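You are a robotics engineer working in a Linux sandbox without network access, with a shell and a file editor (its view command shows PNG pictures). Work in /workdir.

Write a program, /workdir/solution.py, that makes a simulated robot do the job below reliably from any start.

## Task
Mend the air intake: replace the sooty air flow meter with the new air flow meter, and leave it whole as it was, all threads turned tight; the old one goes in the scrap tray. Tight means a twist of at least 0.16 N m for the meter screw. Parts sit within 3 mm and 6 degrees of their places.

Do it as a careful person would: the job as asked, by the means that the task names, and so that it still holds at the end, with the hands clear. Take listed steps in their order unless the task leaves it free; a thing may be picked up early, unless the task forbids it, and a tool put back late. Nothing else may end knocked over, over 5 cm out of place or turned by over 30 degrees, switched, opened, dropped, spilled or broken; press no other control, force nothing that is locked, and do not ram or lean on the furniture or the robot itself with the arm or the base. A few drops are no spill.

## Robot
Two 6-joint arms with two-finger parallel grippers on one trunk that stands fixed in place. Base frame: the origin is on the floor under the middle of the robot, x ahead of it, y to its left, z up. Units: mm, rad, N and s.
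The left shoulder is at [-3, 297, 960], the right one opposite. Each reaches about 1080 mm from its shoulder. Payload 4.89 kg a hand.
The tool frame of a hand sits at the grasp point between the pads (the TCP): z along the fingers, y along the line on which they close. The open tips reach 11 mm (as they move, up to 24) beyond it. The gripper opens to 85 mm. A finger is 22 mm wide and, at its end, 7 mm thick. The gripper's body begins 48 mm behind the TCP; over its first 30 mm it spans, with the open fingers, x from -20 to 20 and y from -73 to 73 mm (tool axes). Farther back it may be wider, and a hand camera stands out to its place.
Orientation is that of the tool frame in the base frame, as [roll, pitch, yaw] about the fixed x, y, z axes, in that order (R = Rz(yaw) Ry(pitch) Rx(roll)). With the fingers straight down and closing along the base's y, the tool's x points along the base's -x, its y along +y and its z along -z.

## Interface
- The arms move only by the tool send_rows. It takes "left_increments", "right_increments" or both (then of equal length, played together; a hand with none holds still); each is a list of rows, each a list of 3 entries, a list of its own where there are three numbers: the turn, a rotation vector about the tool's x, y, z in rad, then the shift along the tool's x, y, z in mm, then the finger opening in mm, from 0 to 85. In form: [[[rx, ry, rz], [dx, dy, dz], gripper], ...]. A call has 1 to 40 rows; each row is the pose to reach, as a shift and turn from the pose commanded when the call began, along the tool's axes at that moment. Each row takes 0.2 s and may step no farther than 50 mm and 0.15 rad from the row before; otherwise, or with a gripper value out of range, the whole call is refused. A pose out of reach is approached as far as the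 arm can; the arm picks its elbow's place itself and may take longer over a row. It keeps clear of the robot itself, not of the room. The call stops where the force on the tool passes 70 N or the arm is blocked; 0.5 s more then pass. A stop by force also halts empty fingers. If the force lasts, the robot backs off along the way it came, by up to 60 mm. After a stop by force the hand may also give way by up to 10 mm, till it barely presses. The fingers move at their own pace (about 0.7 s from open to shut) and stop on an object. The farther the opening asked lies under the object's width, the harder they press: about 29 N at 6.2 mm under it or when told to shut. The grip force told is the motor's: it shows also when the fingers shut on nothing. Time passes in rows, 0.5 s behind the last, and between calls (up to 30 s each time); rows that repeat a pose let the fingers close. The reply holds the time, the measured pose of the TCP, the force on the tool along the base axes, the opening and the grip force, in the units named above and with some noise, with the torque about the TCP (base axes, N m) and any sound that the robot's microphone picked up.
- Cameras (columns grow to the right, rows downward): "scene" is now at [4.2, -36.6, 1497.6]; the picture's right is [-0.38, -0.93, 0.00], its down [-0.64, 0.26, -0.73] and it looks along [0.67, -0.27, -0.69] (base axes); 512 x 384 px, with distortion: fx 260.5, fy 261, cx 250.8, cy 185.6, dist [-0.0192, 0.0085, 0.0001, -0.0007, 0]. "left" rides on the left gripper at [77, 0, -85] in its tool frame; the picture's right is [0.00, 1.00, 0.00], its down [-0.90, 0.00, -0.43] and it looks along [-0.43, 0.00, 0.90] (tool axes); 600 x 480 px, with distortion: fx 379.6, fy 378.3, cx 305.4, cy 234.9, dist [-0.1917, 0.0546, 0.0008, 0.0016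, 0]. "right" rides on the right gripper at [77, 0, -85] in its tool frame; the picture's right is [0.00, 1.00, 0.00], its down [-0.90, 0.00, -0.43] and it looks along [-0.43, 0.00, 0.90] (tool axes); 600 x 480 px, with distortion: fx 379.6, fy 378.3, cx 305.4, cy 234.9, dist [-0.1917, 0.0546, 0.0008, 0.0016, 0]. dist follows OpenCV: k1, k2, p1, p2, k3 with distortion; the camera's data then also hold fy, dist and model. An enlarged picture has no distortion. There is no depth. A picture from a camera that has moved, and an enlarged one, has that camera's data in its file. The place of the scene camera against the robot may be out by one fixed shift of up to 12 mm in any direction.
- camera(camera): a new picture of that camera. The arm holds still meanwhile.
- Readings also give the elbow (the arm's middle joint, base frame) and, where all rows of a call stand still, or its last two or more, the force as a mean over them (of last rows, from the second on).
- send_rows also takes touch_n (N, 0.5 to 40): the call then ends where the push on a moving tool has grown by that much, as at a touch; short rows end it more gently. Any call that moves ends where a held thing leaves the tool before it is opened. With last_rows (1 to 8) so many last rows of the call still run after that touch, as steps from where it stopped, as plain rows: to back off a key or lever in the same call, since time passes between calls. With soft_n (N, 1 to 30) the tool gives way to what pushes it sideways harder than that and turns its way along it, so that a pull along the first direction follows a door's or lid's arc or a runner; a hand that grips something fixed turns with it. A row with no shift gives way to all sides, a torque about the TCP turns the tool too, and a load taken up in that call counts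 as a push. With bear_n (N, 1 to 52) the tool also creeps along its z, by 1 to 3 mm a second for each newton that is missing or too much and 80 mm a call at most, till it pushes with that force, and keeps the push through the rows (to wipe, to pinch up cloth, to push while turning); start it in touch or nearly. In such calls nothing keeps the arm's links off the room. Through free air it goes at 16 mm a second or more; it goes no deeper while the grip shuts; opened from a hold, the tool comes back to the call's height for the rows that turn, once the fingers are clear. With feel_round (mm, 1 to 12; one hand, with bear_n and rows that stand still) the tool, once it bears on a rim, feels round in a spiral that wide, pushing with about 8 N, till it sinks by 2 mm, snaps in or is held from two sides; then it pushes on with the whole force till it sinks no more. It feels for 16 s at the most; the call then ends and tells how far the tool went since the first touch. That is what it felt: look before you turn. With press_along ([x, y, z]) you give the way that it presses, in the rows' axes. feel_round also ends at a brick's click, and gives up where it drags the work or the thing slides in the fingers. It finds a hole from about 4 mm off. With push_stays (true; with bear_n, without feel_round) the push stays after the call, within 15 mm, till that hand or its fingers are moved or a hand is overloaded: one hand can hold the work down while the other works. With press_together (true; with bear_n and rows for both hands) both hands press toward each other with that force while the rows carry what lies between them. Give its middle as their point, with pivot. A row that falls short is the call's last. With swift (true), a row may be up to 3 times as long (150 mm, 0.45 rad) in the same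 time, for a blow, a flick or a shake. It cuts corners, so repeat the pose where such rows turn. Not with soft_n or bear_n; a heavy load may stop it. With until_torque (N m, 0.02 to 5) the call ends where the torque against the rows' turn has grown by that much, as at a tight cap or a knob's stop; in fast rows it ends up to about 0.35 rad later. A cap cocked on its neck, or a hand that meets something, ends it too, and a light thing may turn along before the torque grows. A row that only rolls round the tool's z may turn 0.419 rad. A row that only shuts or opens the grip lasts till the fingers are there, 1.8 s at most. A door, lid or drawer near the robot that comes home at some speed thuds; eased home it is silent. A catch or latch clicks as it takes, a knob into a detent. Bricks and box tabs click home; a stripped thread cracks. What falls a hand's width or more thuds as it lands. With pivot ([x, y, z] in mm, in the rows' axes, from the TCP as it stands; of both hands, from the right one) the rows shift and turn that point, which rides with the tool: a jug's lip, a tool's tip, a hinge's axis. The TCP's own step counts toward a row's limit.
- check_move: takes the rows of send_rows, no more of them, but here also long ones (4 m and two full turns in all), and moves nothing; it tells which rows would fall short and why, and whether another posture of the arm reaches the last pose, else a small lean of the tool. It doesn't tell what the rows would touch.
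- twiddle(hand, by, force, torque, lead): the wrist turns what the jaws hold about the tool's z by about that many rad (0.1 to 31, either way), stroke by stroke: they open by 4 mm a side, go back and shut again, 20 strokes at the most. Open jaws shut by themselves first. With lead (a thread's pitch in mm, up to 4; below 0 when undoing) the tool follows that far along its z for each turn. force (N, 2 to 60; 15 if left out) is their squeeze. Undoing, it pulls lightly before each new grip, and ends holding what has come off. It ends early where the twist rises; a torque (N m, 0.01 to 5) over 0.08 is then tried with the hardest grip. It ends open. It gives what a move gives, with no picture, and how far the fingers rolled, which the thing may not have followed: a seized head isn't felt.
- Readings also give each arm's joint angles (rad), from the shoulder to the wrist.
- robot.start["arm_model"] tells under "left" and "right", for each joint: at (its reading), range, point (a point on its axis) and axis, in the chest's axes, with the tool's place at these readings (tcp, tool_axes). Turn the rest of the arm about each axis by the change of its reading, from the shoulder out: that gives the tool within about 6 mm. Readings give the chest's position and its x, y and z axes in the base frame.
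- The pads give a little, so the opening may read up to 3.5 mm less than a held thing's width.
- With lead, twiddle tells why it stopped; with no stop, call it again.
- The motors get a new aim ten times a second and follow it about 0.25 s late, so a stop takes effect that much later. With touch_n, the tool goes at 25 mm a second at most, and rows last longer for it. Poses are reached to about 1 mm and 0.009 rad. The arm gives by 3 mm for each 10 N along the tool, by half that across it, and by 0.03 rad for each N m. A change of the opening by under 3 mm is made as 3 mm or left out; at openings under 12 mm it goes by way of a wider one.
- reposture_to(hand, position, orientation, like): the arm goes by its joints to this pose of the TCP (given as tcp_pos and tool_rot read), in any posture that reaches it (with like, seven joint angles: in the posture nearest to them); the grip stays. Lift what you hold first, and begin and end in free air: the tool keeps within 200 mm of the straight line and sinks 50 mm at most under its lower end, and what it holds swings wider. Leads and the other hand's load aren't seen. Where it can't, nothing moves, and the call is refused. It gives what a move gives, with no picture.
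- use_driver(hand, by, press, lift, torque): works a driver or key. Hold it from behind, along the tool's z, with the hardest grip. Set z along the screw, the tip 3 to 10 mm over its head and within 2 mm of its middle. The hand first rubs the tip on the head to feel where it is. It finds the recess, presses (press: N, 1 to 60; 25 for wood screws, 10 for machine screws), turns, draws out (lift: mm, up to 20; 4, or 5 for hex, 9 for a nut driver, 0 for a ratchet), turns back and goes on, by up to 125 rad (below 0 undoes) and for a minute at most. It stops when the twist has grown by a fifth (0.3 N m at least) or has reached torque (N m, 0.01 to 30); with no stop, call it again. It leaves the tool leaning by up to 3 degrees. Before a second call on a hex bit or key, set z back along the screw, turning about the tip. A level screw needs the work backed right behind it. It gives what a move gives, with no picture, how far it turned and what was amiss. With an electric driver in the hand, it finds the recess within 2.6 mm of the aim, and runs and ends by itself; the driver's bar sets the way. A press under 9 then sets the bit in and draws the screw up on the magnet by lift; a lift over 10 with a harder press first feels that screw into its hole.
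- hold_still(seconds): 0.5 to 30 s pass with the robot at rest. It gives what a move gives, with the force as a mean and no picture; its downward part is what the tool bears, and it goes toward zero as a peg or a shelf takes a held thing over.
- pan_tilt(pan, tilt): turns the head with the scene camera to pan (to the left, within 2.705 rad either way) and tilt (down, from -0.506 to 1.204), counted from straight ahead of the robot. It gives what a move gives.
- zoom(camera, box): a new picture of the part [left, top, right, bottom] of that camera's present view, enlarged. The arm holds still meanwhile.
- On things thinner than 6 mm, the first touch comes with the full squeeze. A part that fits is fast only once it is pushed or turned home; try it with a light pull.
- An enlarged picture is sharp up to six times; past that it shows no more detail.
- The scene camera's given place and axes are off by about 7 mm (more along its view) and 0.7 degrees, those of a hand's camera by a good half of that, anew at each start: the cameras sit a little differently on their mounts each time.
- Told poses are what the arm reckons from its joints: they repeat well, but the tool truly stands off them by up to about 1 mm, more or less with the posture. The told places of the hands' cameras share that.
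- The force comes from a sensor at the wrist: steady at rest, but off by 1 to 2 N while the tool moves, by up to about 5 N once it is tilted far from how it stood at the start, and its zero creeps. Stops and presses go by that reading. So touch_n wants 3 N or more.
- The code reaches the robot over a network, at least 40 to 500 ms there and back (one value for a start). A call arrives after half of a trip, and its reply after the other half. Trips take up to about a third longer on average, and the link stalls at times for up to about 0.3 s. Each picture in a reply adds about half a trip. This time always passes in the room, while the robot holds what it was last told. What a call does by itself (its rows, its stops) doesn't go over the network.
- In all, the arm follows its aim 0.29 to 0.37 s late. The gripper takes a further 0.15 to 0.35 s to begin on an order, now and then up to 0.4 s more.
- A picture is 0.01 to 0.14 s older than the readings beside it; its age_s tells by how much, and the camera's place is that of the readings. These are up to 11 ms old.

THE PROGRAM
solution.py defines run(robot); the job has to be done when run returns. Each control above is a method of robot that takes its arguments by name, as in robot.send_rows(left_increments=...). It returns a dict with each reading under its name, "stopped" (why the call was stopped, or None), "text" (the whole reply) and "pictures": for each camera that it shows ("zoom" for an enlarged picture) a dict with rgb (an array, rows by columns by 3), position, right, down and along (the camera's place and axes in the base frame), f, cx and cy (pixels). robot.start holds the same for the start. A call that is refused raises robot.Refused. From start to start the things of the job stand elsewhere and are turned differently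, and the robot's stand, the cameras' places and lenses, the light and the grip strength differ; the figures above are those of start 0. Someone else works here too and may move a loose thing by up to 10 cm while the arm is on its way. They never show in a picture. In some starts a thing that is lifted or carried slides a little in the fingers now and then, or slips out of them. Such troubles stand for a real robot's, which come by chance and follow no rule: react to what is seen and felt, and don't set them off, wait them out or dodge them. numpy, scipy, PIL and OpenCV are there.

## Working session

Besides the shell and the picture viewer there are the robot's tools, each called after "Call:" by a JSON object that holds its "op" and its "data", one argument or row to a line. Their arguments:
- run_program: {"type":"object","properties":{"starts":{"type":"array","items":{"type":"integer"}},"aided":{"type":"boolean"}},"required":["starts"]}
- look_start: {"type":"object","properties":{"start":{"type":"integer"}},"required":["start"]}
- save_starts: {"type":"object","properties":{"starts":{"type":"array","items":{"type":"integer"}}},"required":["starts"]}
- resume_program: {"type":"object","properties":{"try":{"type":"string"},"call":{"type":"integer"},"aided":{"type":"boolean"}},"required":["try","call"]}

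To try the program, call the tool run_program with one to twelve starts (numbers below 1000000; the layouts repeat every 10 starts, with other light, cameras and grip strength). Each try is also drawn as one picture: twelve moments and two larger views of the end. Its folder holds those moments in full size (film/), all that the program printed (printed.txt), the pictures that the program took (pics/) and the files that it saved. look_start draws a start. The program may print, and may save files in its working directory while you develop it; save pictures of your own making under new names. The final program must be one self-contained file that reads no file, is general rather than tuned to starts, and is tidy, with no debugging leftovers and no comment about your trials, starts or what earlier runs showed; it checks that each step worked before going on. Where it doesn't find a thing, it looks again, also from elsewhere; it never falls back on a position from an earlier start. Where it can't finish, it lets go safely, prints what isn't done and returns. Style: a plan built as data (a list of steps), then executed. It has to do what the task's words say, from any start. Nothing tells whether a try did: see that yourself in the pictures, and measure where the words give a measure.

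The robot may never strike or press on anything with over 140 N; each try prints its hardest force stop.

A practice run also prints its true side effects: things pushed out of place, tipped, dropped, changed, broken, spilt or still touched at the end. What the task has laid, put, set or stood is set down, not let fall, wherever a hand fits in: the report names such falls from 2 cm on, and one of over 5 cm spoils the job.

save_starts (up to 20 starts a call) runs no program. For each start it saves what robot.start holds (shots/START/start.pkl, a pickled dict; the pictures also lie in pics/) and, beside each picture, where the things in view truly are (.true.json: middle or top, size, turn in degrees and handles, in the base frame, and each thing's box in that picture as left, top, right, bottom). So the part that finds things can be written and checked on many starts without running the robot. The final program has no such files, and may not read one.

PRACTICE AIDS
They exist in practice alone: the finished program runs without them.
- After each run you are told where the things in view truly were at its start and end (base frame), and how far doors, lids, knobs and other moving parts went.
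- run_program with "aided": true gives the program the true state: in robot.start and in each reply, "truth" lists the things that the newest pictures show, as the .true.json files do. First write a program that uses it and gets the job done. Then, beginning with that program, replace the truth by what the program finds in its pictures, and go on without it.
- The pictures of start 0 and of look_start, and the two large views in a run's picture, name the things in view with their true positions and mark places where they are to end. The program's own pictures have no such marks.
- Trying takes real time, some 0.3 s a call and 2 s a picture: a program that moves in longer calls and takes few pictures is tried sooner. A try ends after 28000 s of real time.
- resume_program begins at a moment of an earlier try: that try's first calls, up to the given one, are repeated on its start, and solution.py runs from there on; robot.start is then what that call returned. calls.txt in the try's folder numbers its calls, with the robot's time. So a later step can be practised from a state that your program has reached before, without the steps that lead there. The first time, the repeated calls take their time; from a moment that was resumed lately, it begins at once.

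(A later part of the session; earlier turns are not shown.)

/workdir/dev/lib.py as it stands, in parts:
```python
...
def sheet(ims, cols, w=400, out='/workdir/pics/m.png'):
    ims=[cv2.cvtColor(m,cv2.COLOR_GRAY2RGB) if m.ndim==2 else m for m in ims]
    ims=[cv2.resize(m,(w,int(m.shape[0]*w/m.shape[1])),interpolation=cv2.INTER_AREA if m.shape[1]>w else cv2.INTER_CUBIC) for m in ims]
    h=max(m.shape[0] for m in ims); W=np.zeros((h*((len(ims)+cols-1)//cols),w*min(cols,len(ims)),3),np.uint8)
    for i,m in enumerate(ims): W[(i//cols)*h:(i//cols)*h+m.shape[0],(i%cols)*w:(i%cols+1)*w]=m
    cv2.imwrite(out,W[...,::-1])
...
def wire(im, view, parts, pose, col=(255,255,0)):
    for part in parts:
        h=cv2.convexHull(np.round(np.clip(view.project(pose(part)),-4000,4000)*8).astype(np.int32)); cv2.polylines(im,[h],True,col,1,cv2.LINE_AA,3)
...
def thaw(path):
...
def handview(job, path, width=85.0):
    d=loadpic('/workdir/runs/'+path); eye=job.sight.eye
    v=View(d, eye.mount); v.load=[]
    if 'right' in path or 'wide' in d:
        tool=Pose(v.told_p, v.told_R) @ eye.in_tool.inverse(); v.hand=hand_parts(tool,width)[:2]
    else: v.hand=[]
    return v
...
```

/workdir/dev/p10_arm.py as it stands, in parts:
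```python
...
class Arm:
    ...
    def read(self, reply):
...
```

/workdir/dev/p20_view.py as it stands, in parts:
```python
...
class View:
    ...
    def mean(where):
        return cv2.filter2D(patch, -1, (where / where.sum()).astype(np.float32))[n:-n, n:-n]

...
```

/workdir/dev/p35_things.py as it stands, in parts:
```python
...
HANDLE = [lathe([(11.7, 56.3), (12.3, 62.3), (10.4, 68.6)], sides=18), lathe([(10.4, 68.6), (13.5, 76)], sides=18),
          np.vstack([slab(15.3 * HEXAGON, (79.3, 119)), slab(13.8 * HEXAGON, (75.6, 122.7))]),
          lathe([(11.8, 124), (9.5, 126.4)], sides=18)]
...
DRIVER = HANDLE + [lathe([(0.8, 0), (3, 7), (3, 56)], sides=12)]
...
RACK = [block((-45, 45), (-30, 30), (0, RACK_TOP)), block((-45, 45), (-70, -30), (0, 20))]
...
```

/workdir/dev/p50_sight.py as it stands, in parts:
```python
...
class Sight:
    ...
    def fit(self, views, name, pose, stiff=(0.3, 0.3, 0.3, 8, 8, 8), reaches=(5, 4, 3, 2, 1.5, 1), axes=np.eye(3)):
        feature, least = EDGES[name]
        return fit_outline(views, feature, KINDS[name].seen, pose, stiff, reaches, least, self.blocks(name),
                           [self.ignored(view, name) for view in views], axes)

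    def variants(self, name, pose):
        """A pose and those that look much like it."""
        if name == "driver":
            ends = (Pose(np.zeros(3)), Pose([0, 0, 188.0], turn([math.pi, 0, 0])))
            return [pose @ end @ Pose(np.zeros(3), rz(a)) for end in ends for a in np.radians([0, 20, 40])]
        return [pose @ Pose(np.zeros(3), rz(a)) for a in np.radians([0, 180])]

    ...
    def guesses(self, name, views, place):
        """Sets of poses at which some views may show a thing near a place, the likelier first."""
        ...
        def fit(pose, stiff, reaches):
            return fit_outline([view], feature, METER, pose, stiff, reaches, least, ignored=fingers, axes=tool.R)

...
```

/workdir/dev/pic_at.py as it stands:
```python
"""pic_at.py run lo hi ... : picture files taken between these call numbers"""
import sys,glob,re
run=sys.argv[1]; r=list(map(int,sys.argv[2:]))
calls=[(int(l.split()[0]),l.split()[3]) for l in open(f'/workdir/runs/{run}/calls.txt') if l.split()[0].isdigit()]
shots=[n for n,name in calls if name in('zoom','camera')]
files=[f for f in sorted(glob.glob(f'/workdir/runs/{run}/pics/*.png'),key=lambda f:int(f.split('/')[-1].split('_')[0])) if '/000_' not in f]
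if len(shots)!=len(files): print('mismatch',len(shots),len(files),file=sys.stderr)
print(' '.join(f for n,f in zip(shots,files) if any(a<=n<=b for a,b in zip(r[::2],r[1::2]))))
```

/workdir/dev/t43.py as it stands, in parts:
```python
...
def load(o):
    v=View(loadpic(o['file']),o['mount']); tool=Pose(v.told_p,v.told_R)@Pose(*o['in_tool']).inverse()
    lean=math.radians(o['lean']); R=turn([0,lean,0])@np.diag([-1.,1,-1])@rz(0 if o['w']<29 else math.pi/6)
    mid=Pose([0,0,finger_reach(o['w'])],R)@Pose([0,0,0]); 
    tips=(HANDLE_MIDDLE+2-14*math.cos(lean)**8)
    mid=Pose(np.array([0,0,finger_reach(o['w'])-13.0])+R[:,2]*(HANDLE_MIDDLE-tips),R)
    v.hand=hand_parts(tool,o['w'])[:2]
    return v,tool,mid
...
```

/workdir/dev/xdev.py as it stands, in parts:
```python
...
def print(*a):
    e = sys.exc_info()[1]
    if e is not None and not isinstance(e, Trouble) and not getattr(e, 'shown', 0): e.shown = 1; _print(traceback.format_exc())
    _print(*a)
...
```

```bash
cd /workdir; cat > dev/t76.py <<'EOF'
exec(open('/workdir/dev/lib.py').read())
import subprocess
ims=[]
for run,lo in (('060_start141',74),('058_start121',74)):
    job=thaw(run+'/state6.pkl'); sg=job.sight; room=job.room
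    n0=pickle.load(open('/workdir/runs/'+run+'/state6.pkl','rb'))[1]
    fs=subprocess.run(['python3','dev/pic_at.py',run,str(n0),str(n0+12)],capture_output=True,text=True).stdout.split()[:3]
    views=[handview(job,f.split('runs/')[1],60.) for f in fs]
    place=room['driver'](np.vstack(HANDLE).mean(axis=0))
    print(run,room['driver'],room['rack'])
    for G in sg.guesses('driver',views,place):
        fits=[sg.fit(views,'driver',p) for p in G]
        for g,f in zip(G[:6],fits): print(g,f)
        break
    pose,share=max(fits,key=lambda f:f[1])
    print('from noted',[sg.fit(views,'driver',p) for p in sg.variants('driver',room['driver'])[:3]])
    for v in views:
        im=v.rgb.copy(); wire(im,v,DRIVER,pose); wire(im,v,RACK,room['rack'],(255,0,0)); ims.append(im)
sheet(ims,3,600)
EOF
python3 dev/t76.py; sed -n 215,285p dev/p30_shape.py
```

```text
060_start141 P([1045.914 -336.999  745.463] y-17.2 t0.0) P([1045.139 -335.938  740.463] y-50.7 t0.0)
P([1050.06  -335.55   745.334] y-114.6 t0.8) (P([1049.354 -335.734  746.196] y-111.0 t0.2), np.float64(0.48714069591527986))
P([1050.06  -335.55   745.334] y-94.6 t0.8) (P([1049.244 -336.123  746.203] y-111.0 t0.1), np.float64(0.5))
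P([1050.06  -335.55   745.334] y-74.6 t0.8) (P([1049.758 -336.587  746.156] y-54.7 t0.3), np.float64(0.4712286158631415))
P([1049.519 -338.033  933.317] y-114.6 t179.2) (P([1049.564 -336.6    927.083] y-110.2 t179.6), np.float64(0.39571428571428574))
P([1049.519 -338.033  933.317] y-134.6 t179.2) (P([1048.921 -338.331  927.125] y-123.7 t179.1), np.float64(0.3167883211678832))
P([1049.519 -338.033  933.317] y-154.6 t179.2) (P([1049.672 -336.162  927.264] y-171.8 t179.8), np.float64(0.39598278335724535))
from noted [(P([1049.734 -336.627  746.15 ] y5.3 t0.3), np.float64(0.4782608695652174)), (P([1049.269 -335.964  746.21 ] y9.0 t0.1), np.float64(0.49698795180722893)), (P([1049.223 -336.143  746.185] y9.0 t0.1), np.float64(0.4977307110438729))]
058_start121 P([1054.398 -336.495  745.891] y-14.3 t0.0) P([1054.96  -335.95   740.891] y-53.6 t0.0)
P([1050.6   -335.958  746.08 ] y72.8 t0.8) (P([1049.864 -337.158  746.074] y71.0 t0.3), np.float64(0.8774289985052317))
P([1050.6   -335.958  746.08 ] y92.8 t0.8) (P([1049.882 -337.195  746.077] y71.2 t0.3), np.float64(0.8819133034379671))
P([1050.6   -335.958  746.08 ] y112.8 t0.8) (P([1049.84  -337.146  746.075] y129.5 t0.3), np.float64(0.8918918918918919))
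P([1048.994 -338.05   934.062] y72.8 t179.2) (P([1049.092 -336.609  927.208] y70.6 t179.7), np.float64(0.5223021582733813))
P([1048.994 -338.05   934.062] y52.8 t179.2) (P([1050.203 -335.992  927.045] y59.5 t179.5), np.float64(0.4579172610556348))
P([1048.994 -338.05   934.062] y32.8 t179.2) (P([1048.983 -336.514  927.209] y10.9 t179.7), np.float64(0.5178826895565093))
from noted [(P([1049.826 -337.152  746.076] y9.2 t0.3), np.float64(0.8777943368107303)), (P([1049.852 -337.161  746.076] y10.8 t0.3), np.float64(0.881559220389805)), (P([1049.883 -337.16   746.076] y11.0 t0.3), np.float64(0.8791044776119403))]
        if score > best[0] and fits(pose):
            best = (score, pose)
    return best[1]


def silhouette(view, image, around, size, ignored):
    """The patches near a point on which the image stands out from the background."""
    rows, columns = np.indices(image.shape)
    pixel = view.project(around)
    near = (np.hypot(columns - pixel[0], rows - pixel[1]) < size * view.scale(around)) & (ignored == 0)
    if near.sum() < 100:
        return np.zeros(image.shape, np.uint8)
    low, high = np.percentile(image[near], [45, 85])
    mask = cv2.morphologyEx(((image > 0.6 * low + 0.4 * high) & (ignored == 0)).astype(np.uint8),
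                            cv2.MORPH_OPEN, np.ones((3, 3), np.uint8))
    labels, count = ndimage.label(mask)
    weights = np.bincount(labels[near], minlength=count + 1) * (np.arange(count + 1) > 0)
    return ndimage.binary_fill_holes((weights > 0.25 * weights.max())[labels]).astype(np.uint8)


def search_poses(views, feature, parts, around, solids, ignored):
    """The likeliest poses of a thing that may lie any way near a point, from its silhouettes in
    several views. solids are what it can neither enter nor be seen through."""
    points = skin(parts, 8.0)
    middle = points.mean(axis=0)
    points, size = points - middle, np.linalg.norm(points - middle, axis=1).max()
    masks = [silhouette(view, feature(view), around, size, mask) for view, mask in zip(views, ignored)]
    if not all(mask.any() for mask in masks):
        return []
    around = meet([(view, centroid(mask)[0]) for view, mask in zip(views, masks)])[0]

    pitch, n = size / 14, 22
    grid = around + pitch * np.moveaxis(np.mgrid[-n:n + 1, -n:n + 1, -n:n + 1], 0, -1).reshape(2 * n + 1, -1, 3)
    outside = sum(np.clip(-solid.distance(grid), 0, None) for solid in solids)
    for view, mask, unknown in zip(views, masks, ignored):
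        away = view.sample(cv2.distanceTransform(1 - (mask | unknown), cv2.DIST_L2, 3), grid) / view.scale(around)
        for solid in solids:
            away[solid.hides(view.p, grid)] = 0.0
        outside = np.maximum(outside, away)
    outside = ndimage.gaussian_filter(outside.reshape([2 * n + 1] * 3), 0.5)
    field = np.stack([outside, *np.gradient(outside, pitch)], -1)

    turns = Rotation.random(900, random_state=1).as_matrix()
    shifts = np.zeros((len(turns), 1, 3))
    for step in range(24):
        arms = points @ turns.transpose(0, 2, 1)
        cells = np.clip(np.round((arms + shifts) / pitch).astype(int) + n, 0, 2 * n)
        values = field[cells[..., 0], cells[..., 1], cells[..., 2]]
        cost, push = (values[..., 0] ** 2).mean(axis=1), -values[..., 1:] * values[..., :1]
        shifts += 2.5 * push.mean(axis=1, keepdims=True)
        turns = turn(4.0 * np.cross(arms, push).mean(axis=1) / size ** 2) @ turns
        if step in (7, 15):
            keep = np.argsort(cost)[:len(cost) // 3]
            turns, shifts = turns[keep], shifts[keep]

    small = [mask[2::4, 2::4][:mask.shape[0] // 4, :mask.shape[1] // 4] for mask in masks]
    ranked = []
    for R, shift, miss in zip(turns, shifts[:, 0], cost):
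        pose = Pose(around + shift - R @ middle, R)
        covered = [(paint(view, [pose(part) for part in parts], 4) & mask).sum() / max(mask.sum(), 1)
                   for view, mask in zip(views, small)]
        ranked.append((np.mean(covered) - 0.1 * math.sqrt(miss), pose))
    poses = []
    for _, pose in sorted(ranked, key=lambda r: -r[0]):
        if all(np.linalg.norm(turn_of(pose.R.T @ other.R)) > 0.5 for other in poses):
            poses.append(pose)
    return poses[:3]


def sweep_poses(views, feature, least, parts, poses, ignored):
    """Of some poses, each shifted about on its level, those whose outlines lie best on sharp edges."""
```

View /workdir/pics/m.png

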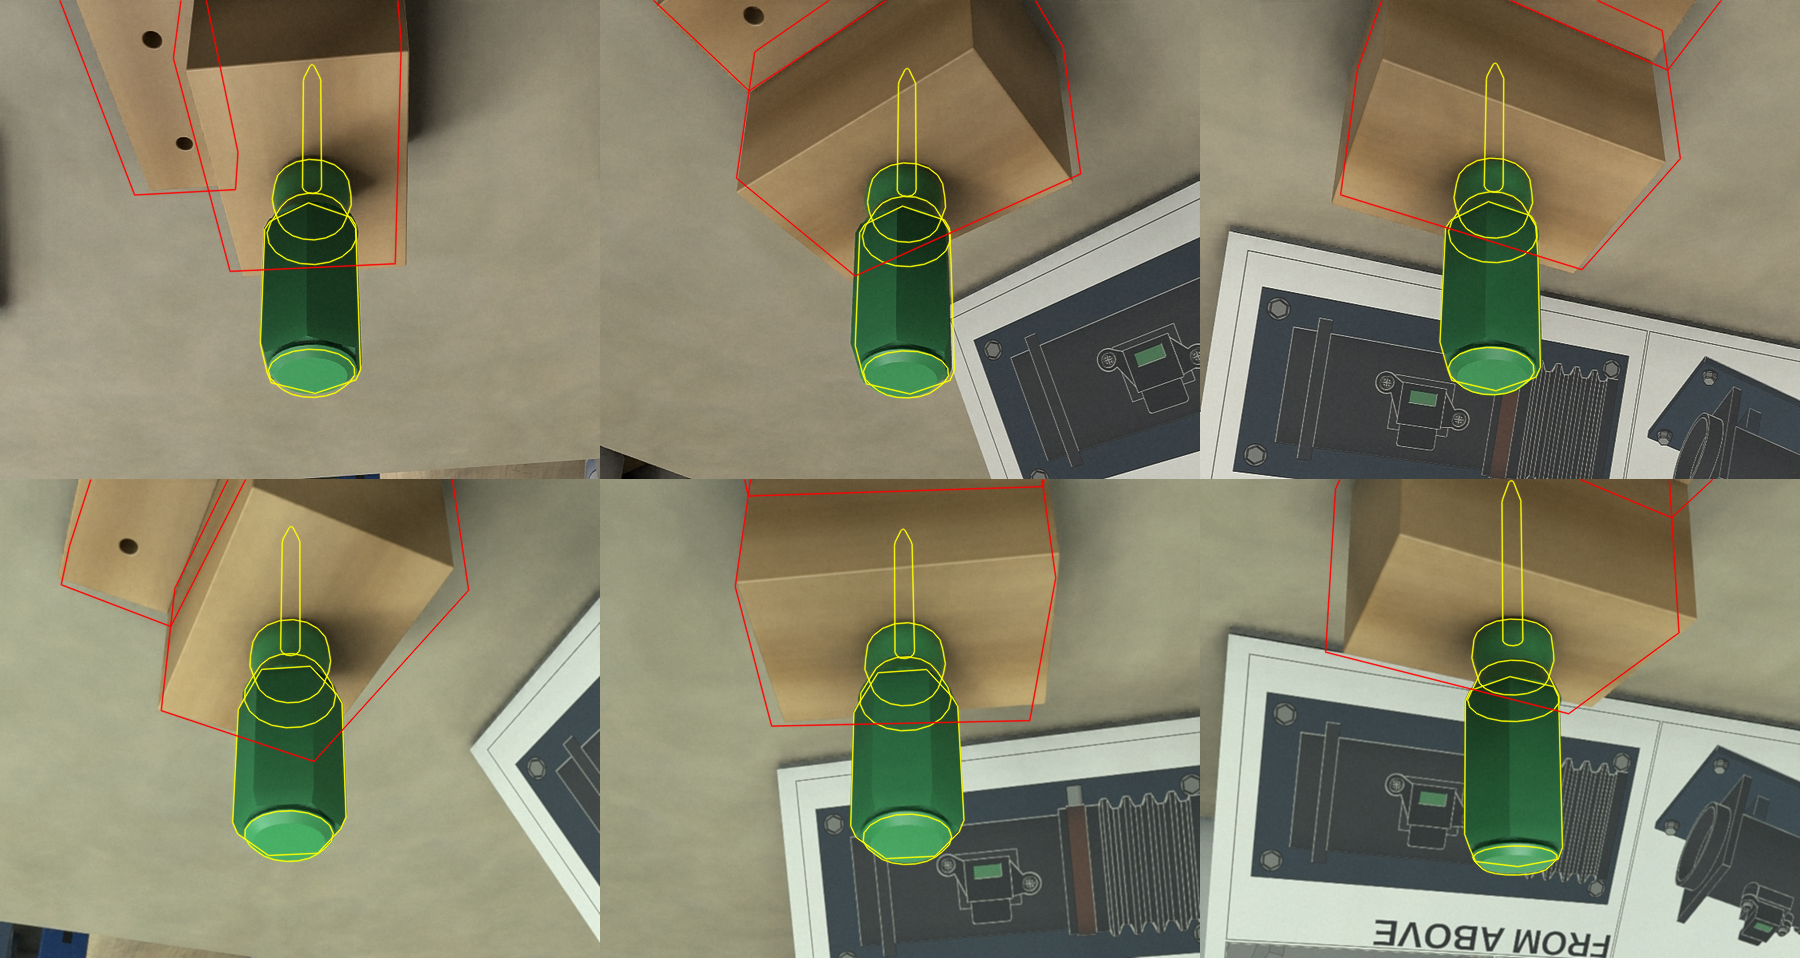

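```bash
cd /workdir/dev && ls && wc -l p*.py && cat build.py && grep -n "def match_screw" -A75 p50_sight.py
```

```text
base.py
brief.sh
build.py
cover.pkl
drops.py
e1.py
e10.py
e11.py
e12.py
e13.py
e14.py
e15.py
e16.py
e17.py
e18.py
e19.py
e2.py
e20.py
e21.py
e22.py
e23.py
e24.py
e25.py
e26.py
e27.py
e28.py
e29.py
e3.py
e30.py
e31.py
e32.py
e33.py
e34.py
e35.py
e36.py
e37.py
e38.py
e39.py
e4.py
e40.py
e5.py
e6.py
e7.py
e8.py
e9.py
ed.py
giveup.py
handles.pkl
kin2.py
kin_test.py
lib.py
mont.py
mount16.npy
mount2.npy
mount20.npy
mount21.npy
mount22.npy
mount23.npy
mount24.npy
mount25.npy
mount26.npy
mount27.npy
mount28.npy
mount29.npy
mount4.npy
mount5.npy
nopad.py
old
old2
old3
old4
old5
old6
p00_head.py
p10_arm.py
p20_view.py
p25_eye.py
p30_shape.py
p35_things.py
p40_room.py
p50_sight.py
p60_job.py
p62_driver.py
p64_screws.py
p90_plan.py
pic_at.py
plan_view.py
pose_029_start42.pkl
pose_029_start43.pkl
quick.py
screws.pkl
screws_out.pkl
show.sh
t1.py
t10.py
t11.py
t12.py
t13.py
t14.py
t15.py
t16.py
t17.py
t18.py
t19.py
t2.py
t20.py
t21.py
t22.py
t23.py
t24.py
t25.py
t26.py
t27.py
t28.py
t29.py
t3.py
t30.py
t31.py
t32.py
t33.py
t34.py
t35.py
t36.py
t37.py
t38.py
t39.py
t4.py
t40.py
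t41.py
t42.py
t43.py
t44.py
t45.py
t46.py
t47.py
t48.py
t49.py
t5.py
t50.py
t51.py
t52.py
t53.py
t54.py
t55.py
t56.py
t57.py
t58.py
t59.py
t6.py
t60.py
t61.py
t62.py
t63.py
t64.py
t65.py
t66.py
t67.py
t68.py
t69.py
t7.py
t70.py
t71.py
t72.py
t73.py
t74.py
t75.py
t76.py
t8.py
t9.py
triples.pkl
unused.py
verdict.sh
x1.py
x2.py
x3.py
x4.py
x5.py
x6.py
x7.py
x_held.py
x_screwslip.py
xdev.py
xtra.py
    12 p00_head.py
   306 p10_arm.py
   192 p20_view.py
    41 p25_eye.py
   302 p30_shape.py
   192 p35_things.py
   184 p40_room.py
   525 p50_sight.py
   397 p60_job.py
   165 p62_driver.py
   195 p64_screws.py
    62 p90_plan.py
     8 pic_at.py
    17 plan_view.py
  2598 total
"""build.py final | dev [stop=N] [from=runs/xxx:N] [extra=file]"""
import sys, glob, base64, zlib, pickle
src=''.join(open(f).read() for f in sorted(glob.glob('/workdir/dev/p[0-9][0-9]_*.py')))
if sys.argv[1]=='dev':
    o=dict(a.split('=') for a in sys.argv[2:]); res=None
    if 'from' in o:
        d,n=o['from'].split(':'); b=open(f'/workdir/runs/{d}/state{n}.pkl','rb').read(); res=base64.b64encode(zlib.compress(b)).decode(); print('resume', d, 'at call',pickle.loads(b)[1])
    src+=open('/workdir/dev/xdev.py').read()+f"\nATTEMPTS = {o.get('att',1)}\nSTOP = {o.get('stop',99)}\n"+(open('/workdir/dev/'+o['extra']).read() if 'extra' in o else '')+f"\nRESUME = {res!r}\n"
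compile(src,'solution.py','exec'); open('/workdir/solution.py','w').write(src); print(len(src.splitlines()),'lines')
33:def match_screw(view, tool, noted):
34-    """How a screw has tipped and shifted from its noted pose in the tool's frame: the turn and the
35-    shift at which its rims lie best along the picture's edges, and how well they do."""
36-    closing = np.array([0.0, 1.0, 0.0])
37-    tries = np.array(list(itertools.product(np.radians(np.arange(-24, 25, 2)), np.arange(-6, 6, 0.15), np.linspace(-0.5, 0.5, 5))))
38-    turns, shifts = np.outer(tries[:, 0], closing), tries[:, 1:] @ [np.cross(closing, unit(noted.p - CAMERA_AT)), closing]
39-    axes, origins = (turn(turns) @ noted.R).transpose(0, 2, 1), (noted.p + shifts)[:, None]
40-    scores = rim_scores(view, HELD_RIMS, yaw_of(noted.R[0]), lambda points: tool(points @ axes + origins))
41-    return turns[scores.argmax()], shifts[scores.argmax()], scores.max()
42-
43-
44-class Sight:
45-    """Finds things with the head's and the right hand's cameras and notes them in the room."""
46-
47-    def __init__(self, robot, room, arm):
48-        self.robot, self.room, self.arm = robot, room, arm
49-        self.head, self.eye = Eye(robot, "scene"), Eye(robot, "right", arm)
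50-        self.gaze = np.array(robot.start["head pan, tilt"], float)
51-        self.glance = (0.0, 0.0)
52-        self.overview = self.bare = self.edges = self.shine = None
53-        self.lost = {}
54-
55-    @property
56-    def level(self):
57-        return self.room["bench"].p[2]
58-
59-    def parking(self, arm):
60-        """A place for an arm out of the way, before its shoulder."""
61-        shift = [330.0, -130.0, 100.0] if arm.side == "left" else [400.0, -120.0, 120.0]
62-        return Pose(at_height(arm.base, arm.chain.points[1][2]) + shift, facing(yaw_of(shift)))
63-
64-    def park(self, arm):
65-        self.room.travel(arm, self.parking(arm))
66-
67-    def overviews(self):
68-        """Pictures of the bench from the head, which looks about for as long as more are wanted."""
69-        self.park(self.arm)
70-        for glance in ((0.0, 0.0), (0.5, 0.1), (-0.4, 0.1), (0.0, -0.25)):
71-            if glance != self.glance:
72-                self.glance = glance
73-                self.robot.pan_tilt(pan=float(self.gaze[0] + glance[0]), tilt=float(min(self.gaze[1] + glance[1], 1.2)))
74-            wide = self.head.picture()
75-            yield self.head.look(wide.p + 1000.0 * wide.R[:, 2], 520.0)
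76-
77-    def look_round(self, target, half, distance, pitch, count, upright=False, skip=()):
78-        """Enlarged pictures of a place from several sides."""
79-        views = [self.eye.look(target, half) for _ in self.room.tour(self.arm, target, distance, pitch, count, upright, skip)]
80-        if len(views) < min(count, 2):
81-            raise Trouble(f"the hand's camera gets no view of {np.round(target)}")
82-        return views
83-
84-    def ignored(self, view, name):
85-        """Where in a view other dark things, the hand's own fingers and their load are."""
86-        dark = [solid for other, solid in self.room.things.items()
87-                if other != name and other in ("intake", NEW, OLD, "driver", "left arm")]
88-        parts = view.hand + view.load + ([] if name == "driver" else [part for solid in dark for part in solid.parts])
89-        size = 2 * round(1.5 * view.focal[0] / 250.0) + 1
90-        return cv2.dilate(paint(view, parts), np.ones((size, size), np.uint8))
91-
92-    def blocks(self, name):
93-        """What a thing can neither enter nor be seen through."""
94-        names = ["bench", "stand", "rack", "tray", "left arm"] + ["intake"] * (name == "driver")
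95-        return [self.room.things[other] for other in names if other in self.room and other != name]
96-
97-    # ---- things that stand on the bench
98-
99-    def spot(self, view, name, near=None, within=900.0, sized=False):
100-        """A rough pose of a standing thing from one picture, or None."""
101-        kind, shade = KINDS[name], brightness(view)
102-
103-        def fits(pose):
104-            if np.linalg.norm(flat(pose.p - (self.arm.base if near is None else near))) > within:
105-                return False
106-            if self.edges is not None and self.inside_edges(pose.p) < (60.0 if name == "leaflet" else -20.0):
107-                return False
108-            if name != "stand":
```

```bash
cd /workdir/dev && grep -n "def find_loose" -A70 p*.py | cut -d- -f2- | head -120; grep -n "def fit_loose" -A70 p*.py | cut -d- -f2- | head -100
```

```text
p50_sight.py:426:    def find_loose(self, name):
427-        """Find a meter or the driver, however it lies; a find at the rim of the pictures is looked at anew."""
428-        middle, tried = np.vstack(KINDS[name].seen).mean(axis=0), []
429-        for place in self.loose_places(name):
430-            while sum(np.linalg.norm(place - other) < 25.0 for other in tried) < 2:
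431-                tried.append(place)
432-                pose, share = self.fit_loose(name, place)
433-                off = np.linalg.norm(pose(middle) - place)
434-                if share > 0.5 and off < 50.0:
435-                    if name == "driver" and name in self.room:
436-                        turned = yaw_of(pose.R.T @ self.room[name].R[:, 0])
437-                        pose = pose @ Pose(np.zeros(3), rz(turned - wrap(turned, math.pi / 3)))
438-                    self.room.put(name, pose)
439-                    return pose
440-                if share < 0.2 or off < 40.0:
441-                    break
442-                place = pose(middle)
443-        raise Trouble(f"the {name} is not to be found")
444-
445-    def still_there(self, name):
446-        """Whether a picture from where the hand is shows the thing at its noted pose."""
447-        pose = self.room[name]
448-        middle = np.vstack(KINDS[name].seen).mean(axis=0)
449-        view = self.eye.look(pose(middle), 50.0)
450-        seen, share = self.fit([view], name, pose, (0.02, 0.02, 0.02, 2, 2, 0.5), (3, 2, 1))
451-        return share > 0.35 and np.linalg.norm(seen(middle) - pose(middle)) < 2.5
452-
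453-    def inspect_meter(self):
454-        """Measure how a meter sits in the fingers; returns whether it has slid between the pads."""
455-        tool, load = self.arm.tool, self.arm.load
456-        noted = tool @ load.in_hand
457-        view = self.eye.look(noted(-10.0 * UP), 58.0)
458-        fingers = [cv2.dilate(paint(view, view.hand), np.ones((11, 11), np.uint8))]
459-        feature, least = EDGES[load.name]
460-
461-        def fit(pose, stiff, reaches):
462-            return fit_outline([view], feature, METER, pose, stiff, reaches, least, ignored=fingers, axes=tool.R)
463-
464-        slides = [tool @ Pose([0, 0, z], turn([0, angle, 0])) @ load.in_hand for z in (0, 6) for angle in (0, -0.2, 0.2)]
465-        seen, share = max((fit(pose, [0, 0.15, 0, 5, 0.5, 5], (6, 4, 3, 2, 1, 0.6)) for pose in slides), key=lambda f: f[1])
466-        slid = share > max(0.45, fit(noted, [0, 0.004, 0, 0.2, 0.2, 0.2], (1, 0.6))[1] + 0.12)
467-        if slid:
468-            load.in_hand = tool.inverse() @ seen
469-        return slid
470-
471-    def inspect_screw(self):
472-        """Note whether a screw has tipped or slid between the pads."""
473-        tool, load = self.arm.tool, self.arm.load
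474-        tipped, shift, score = match_screw(self.eye.look(tool(20.0 * UP), 19.0), tool, load.in_hand)
475-        if score > 0.25 and (np.linalg.norm(tipped) > 0.09 or np.linalg.norm(shift) > 1.8):
476-            load.in_hand = Pose(load.in_hand.p + shift, turn(tipped) @ load.in_hand.R)
477-        return tipped, shift, score
478-
479-    def see_handle(self):
480-        """The pose of the driver in the tool's frame, as its handle shows it. Depth is seen poorly,
481-        so it is taken to have slid only along itself, unless the picture clearly shows otherwise."""
482-        tool, load = self.arm.tool, self.arm.load
483-        load.square_handle(self.arm.width)
484-        middle = Pose(HANDLE_MIDDLE * UP)
485-        noted, parts = tool @ load.handle @ middle, [middle.inverse()(part) for part in HANDLE]
486-        across = unit(np.cross(tool.R[:, 1], noted.R[:, 2]))
487-        axes = np.column_stack([across, tool.R[:, 1], np.cross(across, tool.R[:, 1])])
488-        view = self.eye.look(noted(-10.0 * UP), 48.0)
489-
490-        def best(shifts, leans, stiff):
491-            guesses = [Pose(noted.p + axes @ [x, 0, z], turn(lean * axes[:, 1]) @ noted.R)
492-                       for x, z, lean in itertools.product(shifts, (0, -7, -14), leans)]
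493-            return max((fit_outline([view], greenness, parts, guess, stiff, (6, 4, 3, 2, 1, 0.6), 0.05, axes=axes)
494-                        for guess in guesses), key=lambda fit: fit[1])
495-
496-        slid = best([0.0], [0.0], [0.005, 0.005, 0.005, 0.3, 0.5, 6])
p50_sight.py:411:    def fit_loose(self, name, place):
412-        """The pose at which a look from several sides best shows a thing about a place, and how well."""
413-        best = (Pose(place), 0.0)
414-        try:
415-            views = self.look_round(place, 68.0, 235.0, 50 if name == "driver" else 27, 3, skip=(name, "bench"))
416-        except Trouble:
417-            return best
418-        for guesses in self.guesses(name, views, place):
419-            fits = [self.fit(views, name, pose) for pose in guesses]
420-            fits = [fit for fit in fits if fit[0](np.vstack(KINDS[name].parts))[:, 2].min() > self.level - 4.0]
421-            best = max(fits + [best], key=lambda fit: fit[1])
422-            if best[1] > 0.5 or (best[1] < 0.2 and name != "driver"):
423-                break
424-        return best
425-
426-    def find_loose(self, name):
427-        """Find a meter or the driver, however it lies; a find at the rim of the pictures is looked at anew."""
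428-        middle, tried = np.vstack(KINDS[name].seen).mean(axis=0), []
429-        for place in self.loose_places(name):
430-            while sum(np.linalg.norm(place - other) < 25.0 for other in tried) < 2:
431-                tried.append(place)
432-                pose, share = self.fit_loose(name, place)
433-                off = np.linalg.norm(pose(middle) - place)
434-                if share > 0.5 and off < 50.0:
435-                    if name == "driver" and name in self.room:
436-                        turned = yaw_of(pose.R.T @ self.room[name].R[:, 0])
437-                        pose = pose @ Pose(np.zeros(3), rz(turned - wrap(turned, math.pi / 3)))
438-                    self.room.put(name, pose)
439-                    return pose
440-                if share < 0.2 or off < 40.0:
441-                    break
442-                place = pose(middle)
443-        raise Trouble(f"the {name} is not to be found")
444-
445-    def still_there(self, name):
446-        """Whether a picture from where the hand is shows the thing at its noted pose."""
447-        pose = self.room[name]
448-        middle = np.vstack(KINDS[name].seen).mean(axis=0)
449-        view = self.eye.look(pose(middle), 50.0)
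450-        seen, share = self.fit([view], name, pose, (0.02, 0.02, 0.02, 2, 2, 0.5), (3, 2, 1))
451-        return share > 0.35 and np.linalg.norm(seen(middle) - pose(middle)) < 2.5
452-
453-    def inspect_meter(self):
454-        """Measure how a meter sits in the fingers; returns whether it has slid between the pads."""
455-        tool, load = self.arm.tool, self.arm.load
456-        noted = tool @ load.in_hand
457-        view = self.eye.look(noted(-10.0 * UP), 58.0)
458-        fingers = [cv2.dilate(paint(view, view.hand), np.ones((11, 11), np.uint8))]
459-        feature, least = EDGES[load.name]
460-
461-        def fit(pose, stiff, reaches):
462-            return fit_outline([view], feature, METER, pose, stiff, reaches, least, ignored=fingers, axes=tool.R)
463-
464-        slides = [tool @ Pose([0, 0, z], turn([0, angle, 0])) @ load.in_hand for z in (0, 6) for angle in (0, -0.2, 0.2)]
465-        seen, share = max((fit(pose, [0, 0.15, 0, 5, 0.5, 5], (6, 4, 3, 2, 1, 0.6)) for pose in slides), key=lambda f: f[1])
466-        slid = share > max(0.45, fit(noted, [0, 0.004, 0, 0.2, 0.2, 0.2], (1, 0.6))[1] + 0.12)
467-        if slid:
468-            load.in_hand = tool.inverse() @ seen
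469-        return slid
470-
471-    def inspect_screw(self):
472-        """Note whether a screw has tipped or slid between the pads."""
473-        tool, load = self.arm.tool, self.arm.load
474-        tipped, shift, score = match_screw(self.eye.look(tool(20.0 * UP), 19.0), tool, load.in_hand)
475-        if score > 0.25 and (np.linalg.norm(tipped) > 0.09 or np.linalg.norm(shift) > 1.8):
476-            load.in_hand = Pose(load.in_hand.p + shift, turn(tipped) @ load.in_hand.R)
477-        return tipped, shift, score
478-
479-    def see_handle(self):
480-        """The pose of the driver in the tool's frame, as its handle shows it. Depth is seen poorly,
481-        so it is taken to have slid only along itself, unless the picture clearly shows otherwise."""
```

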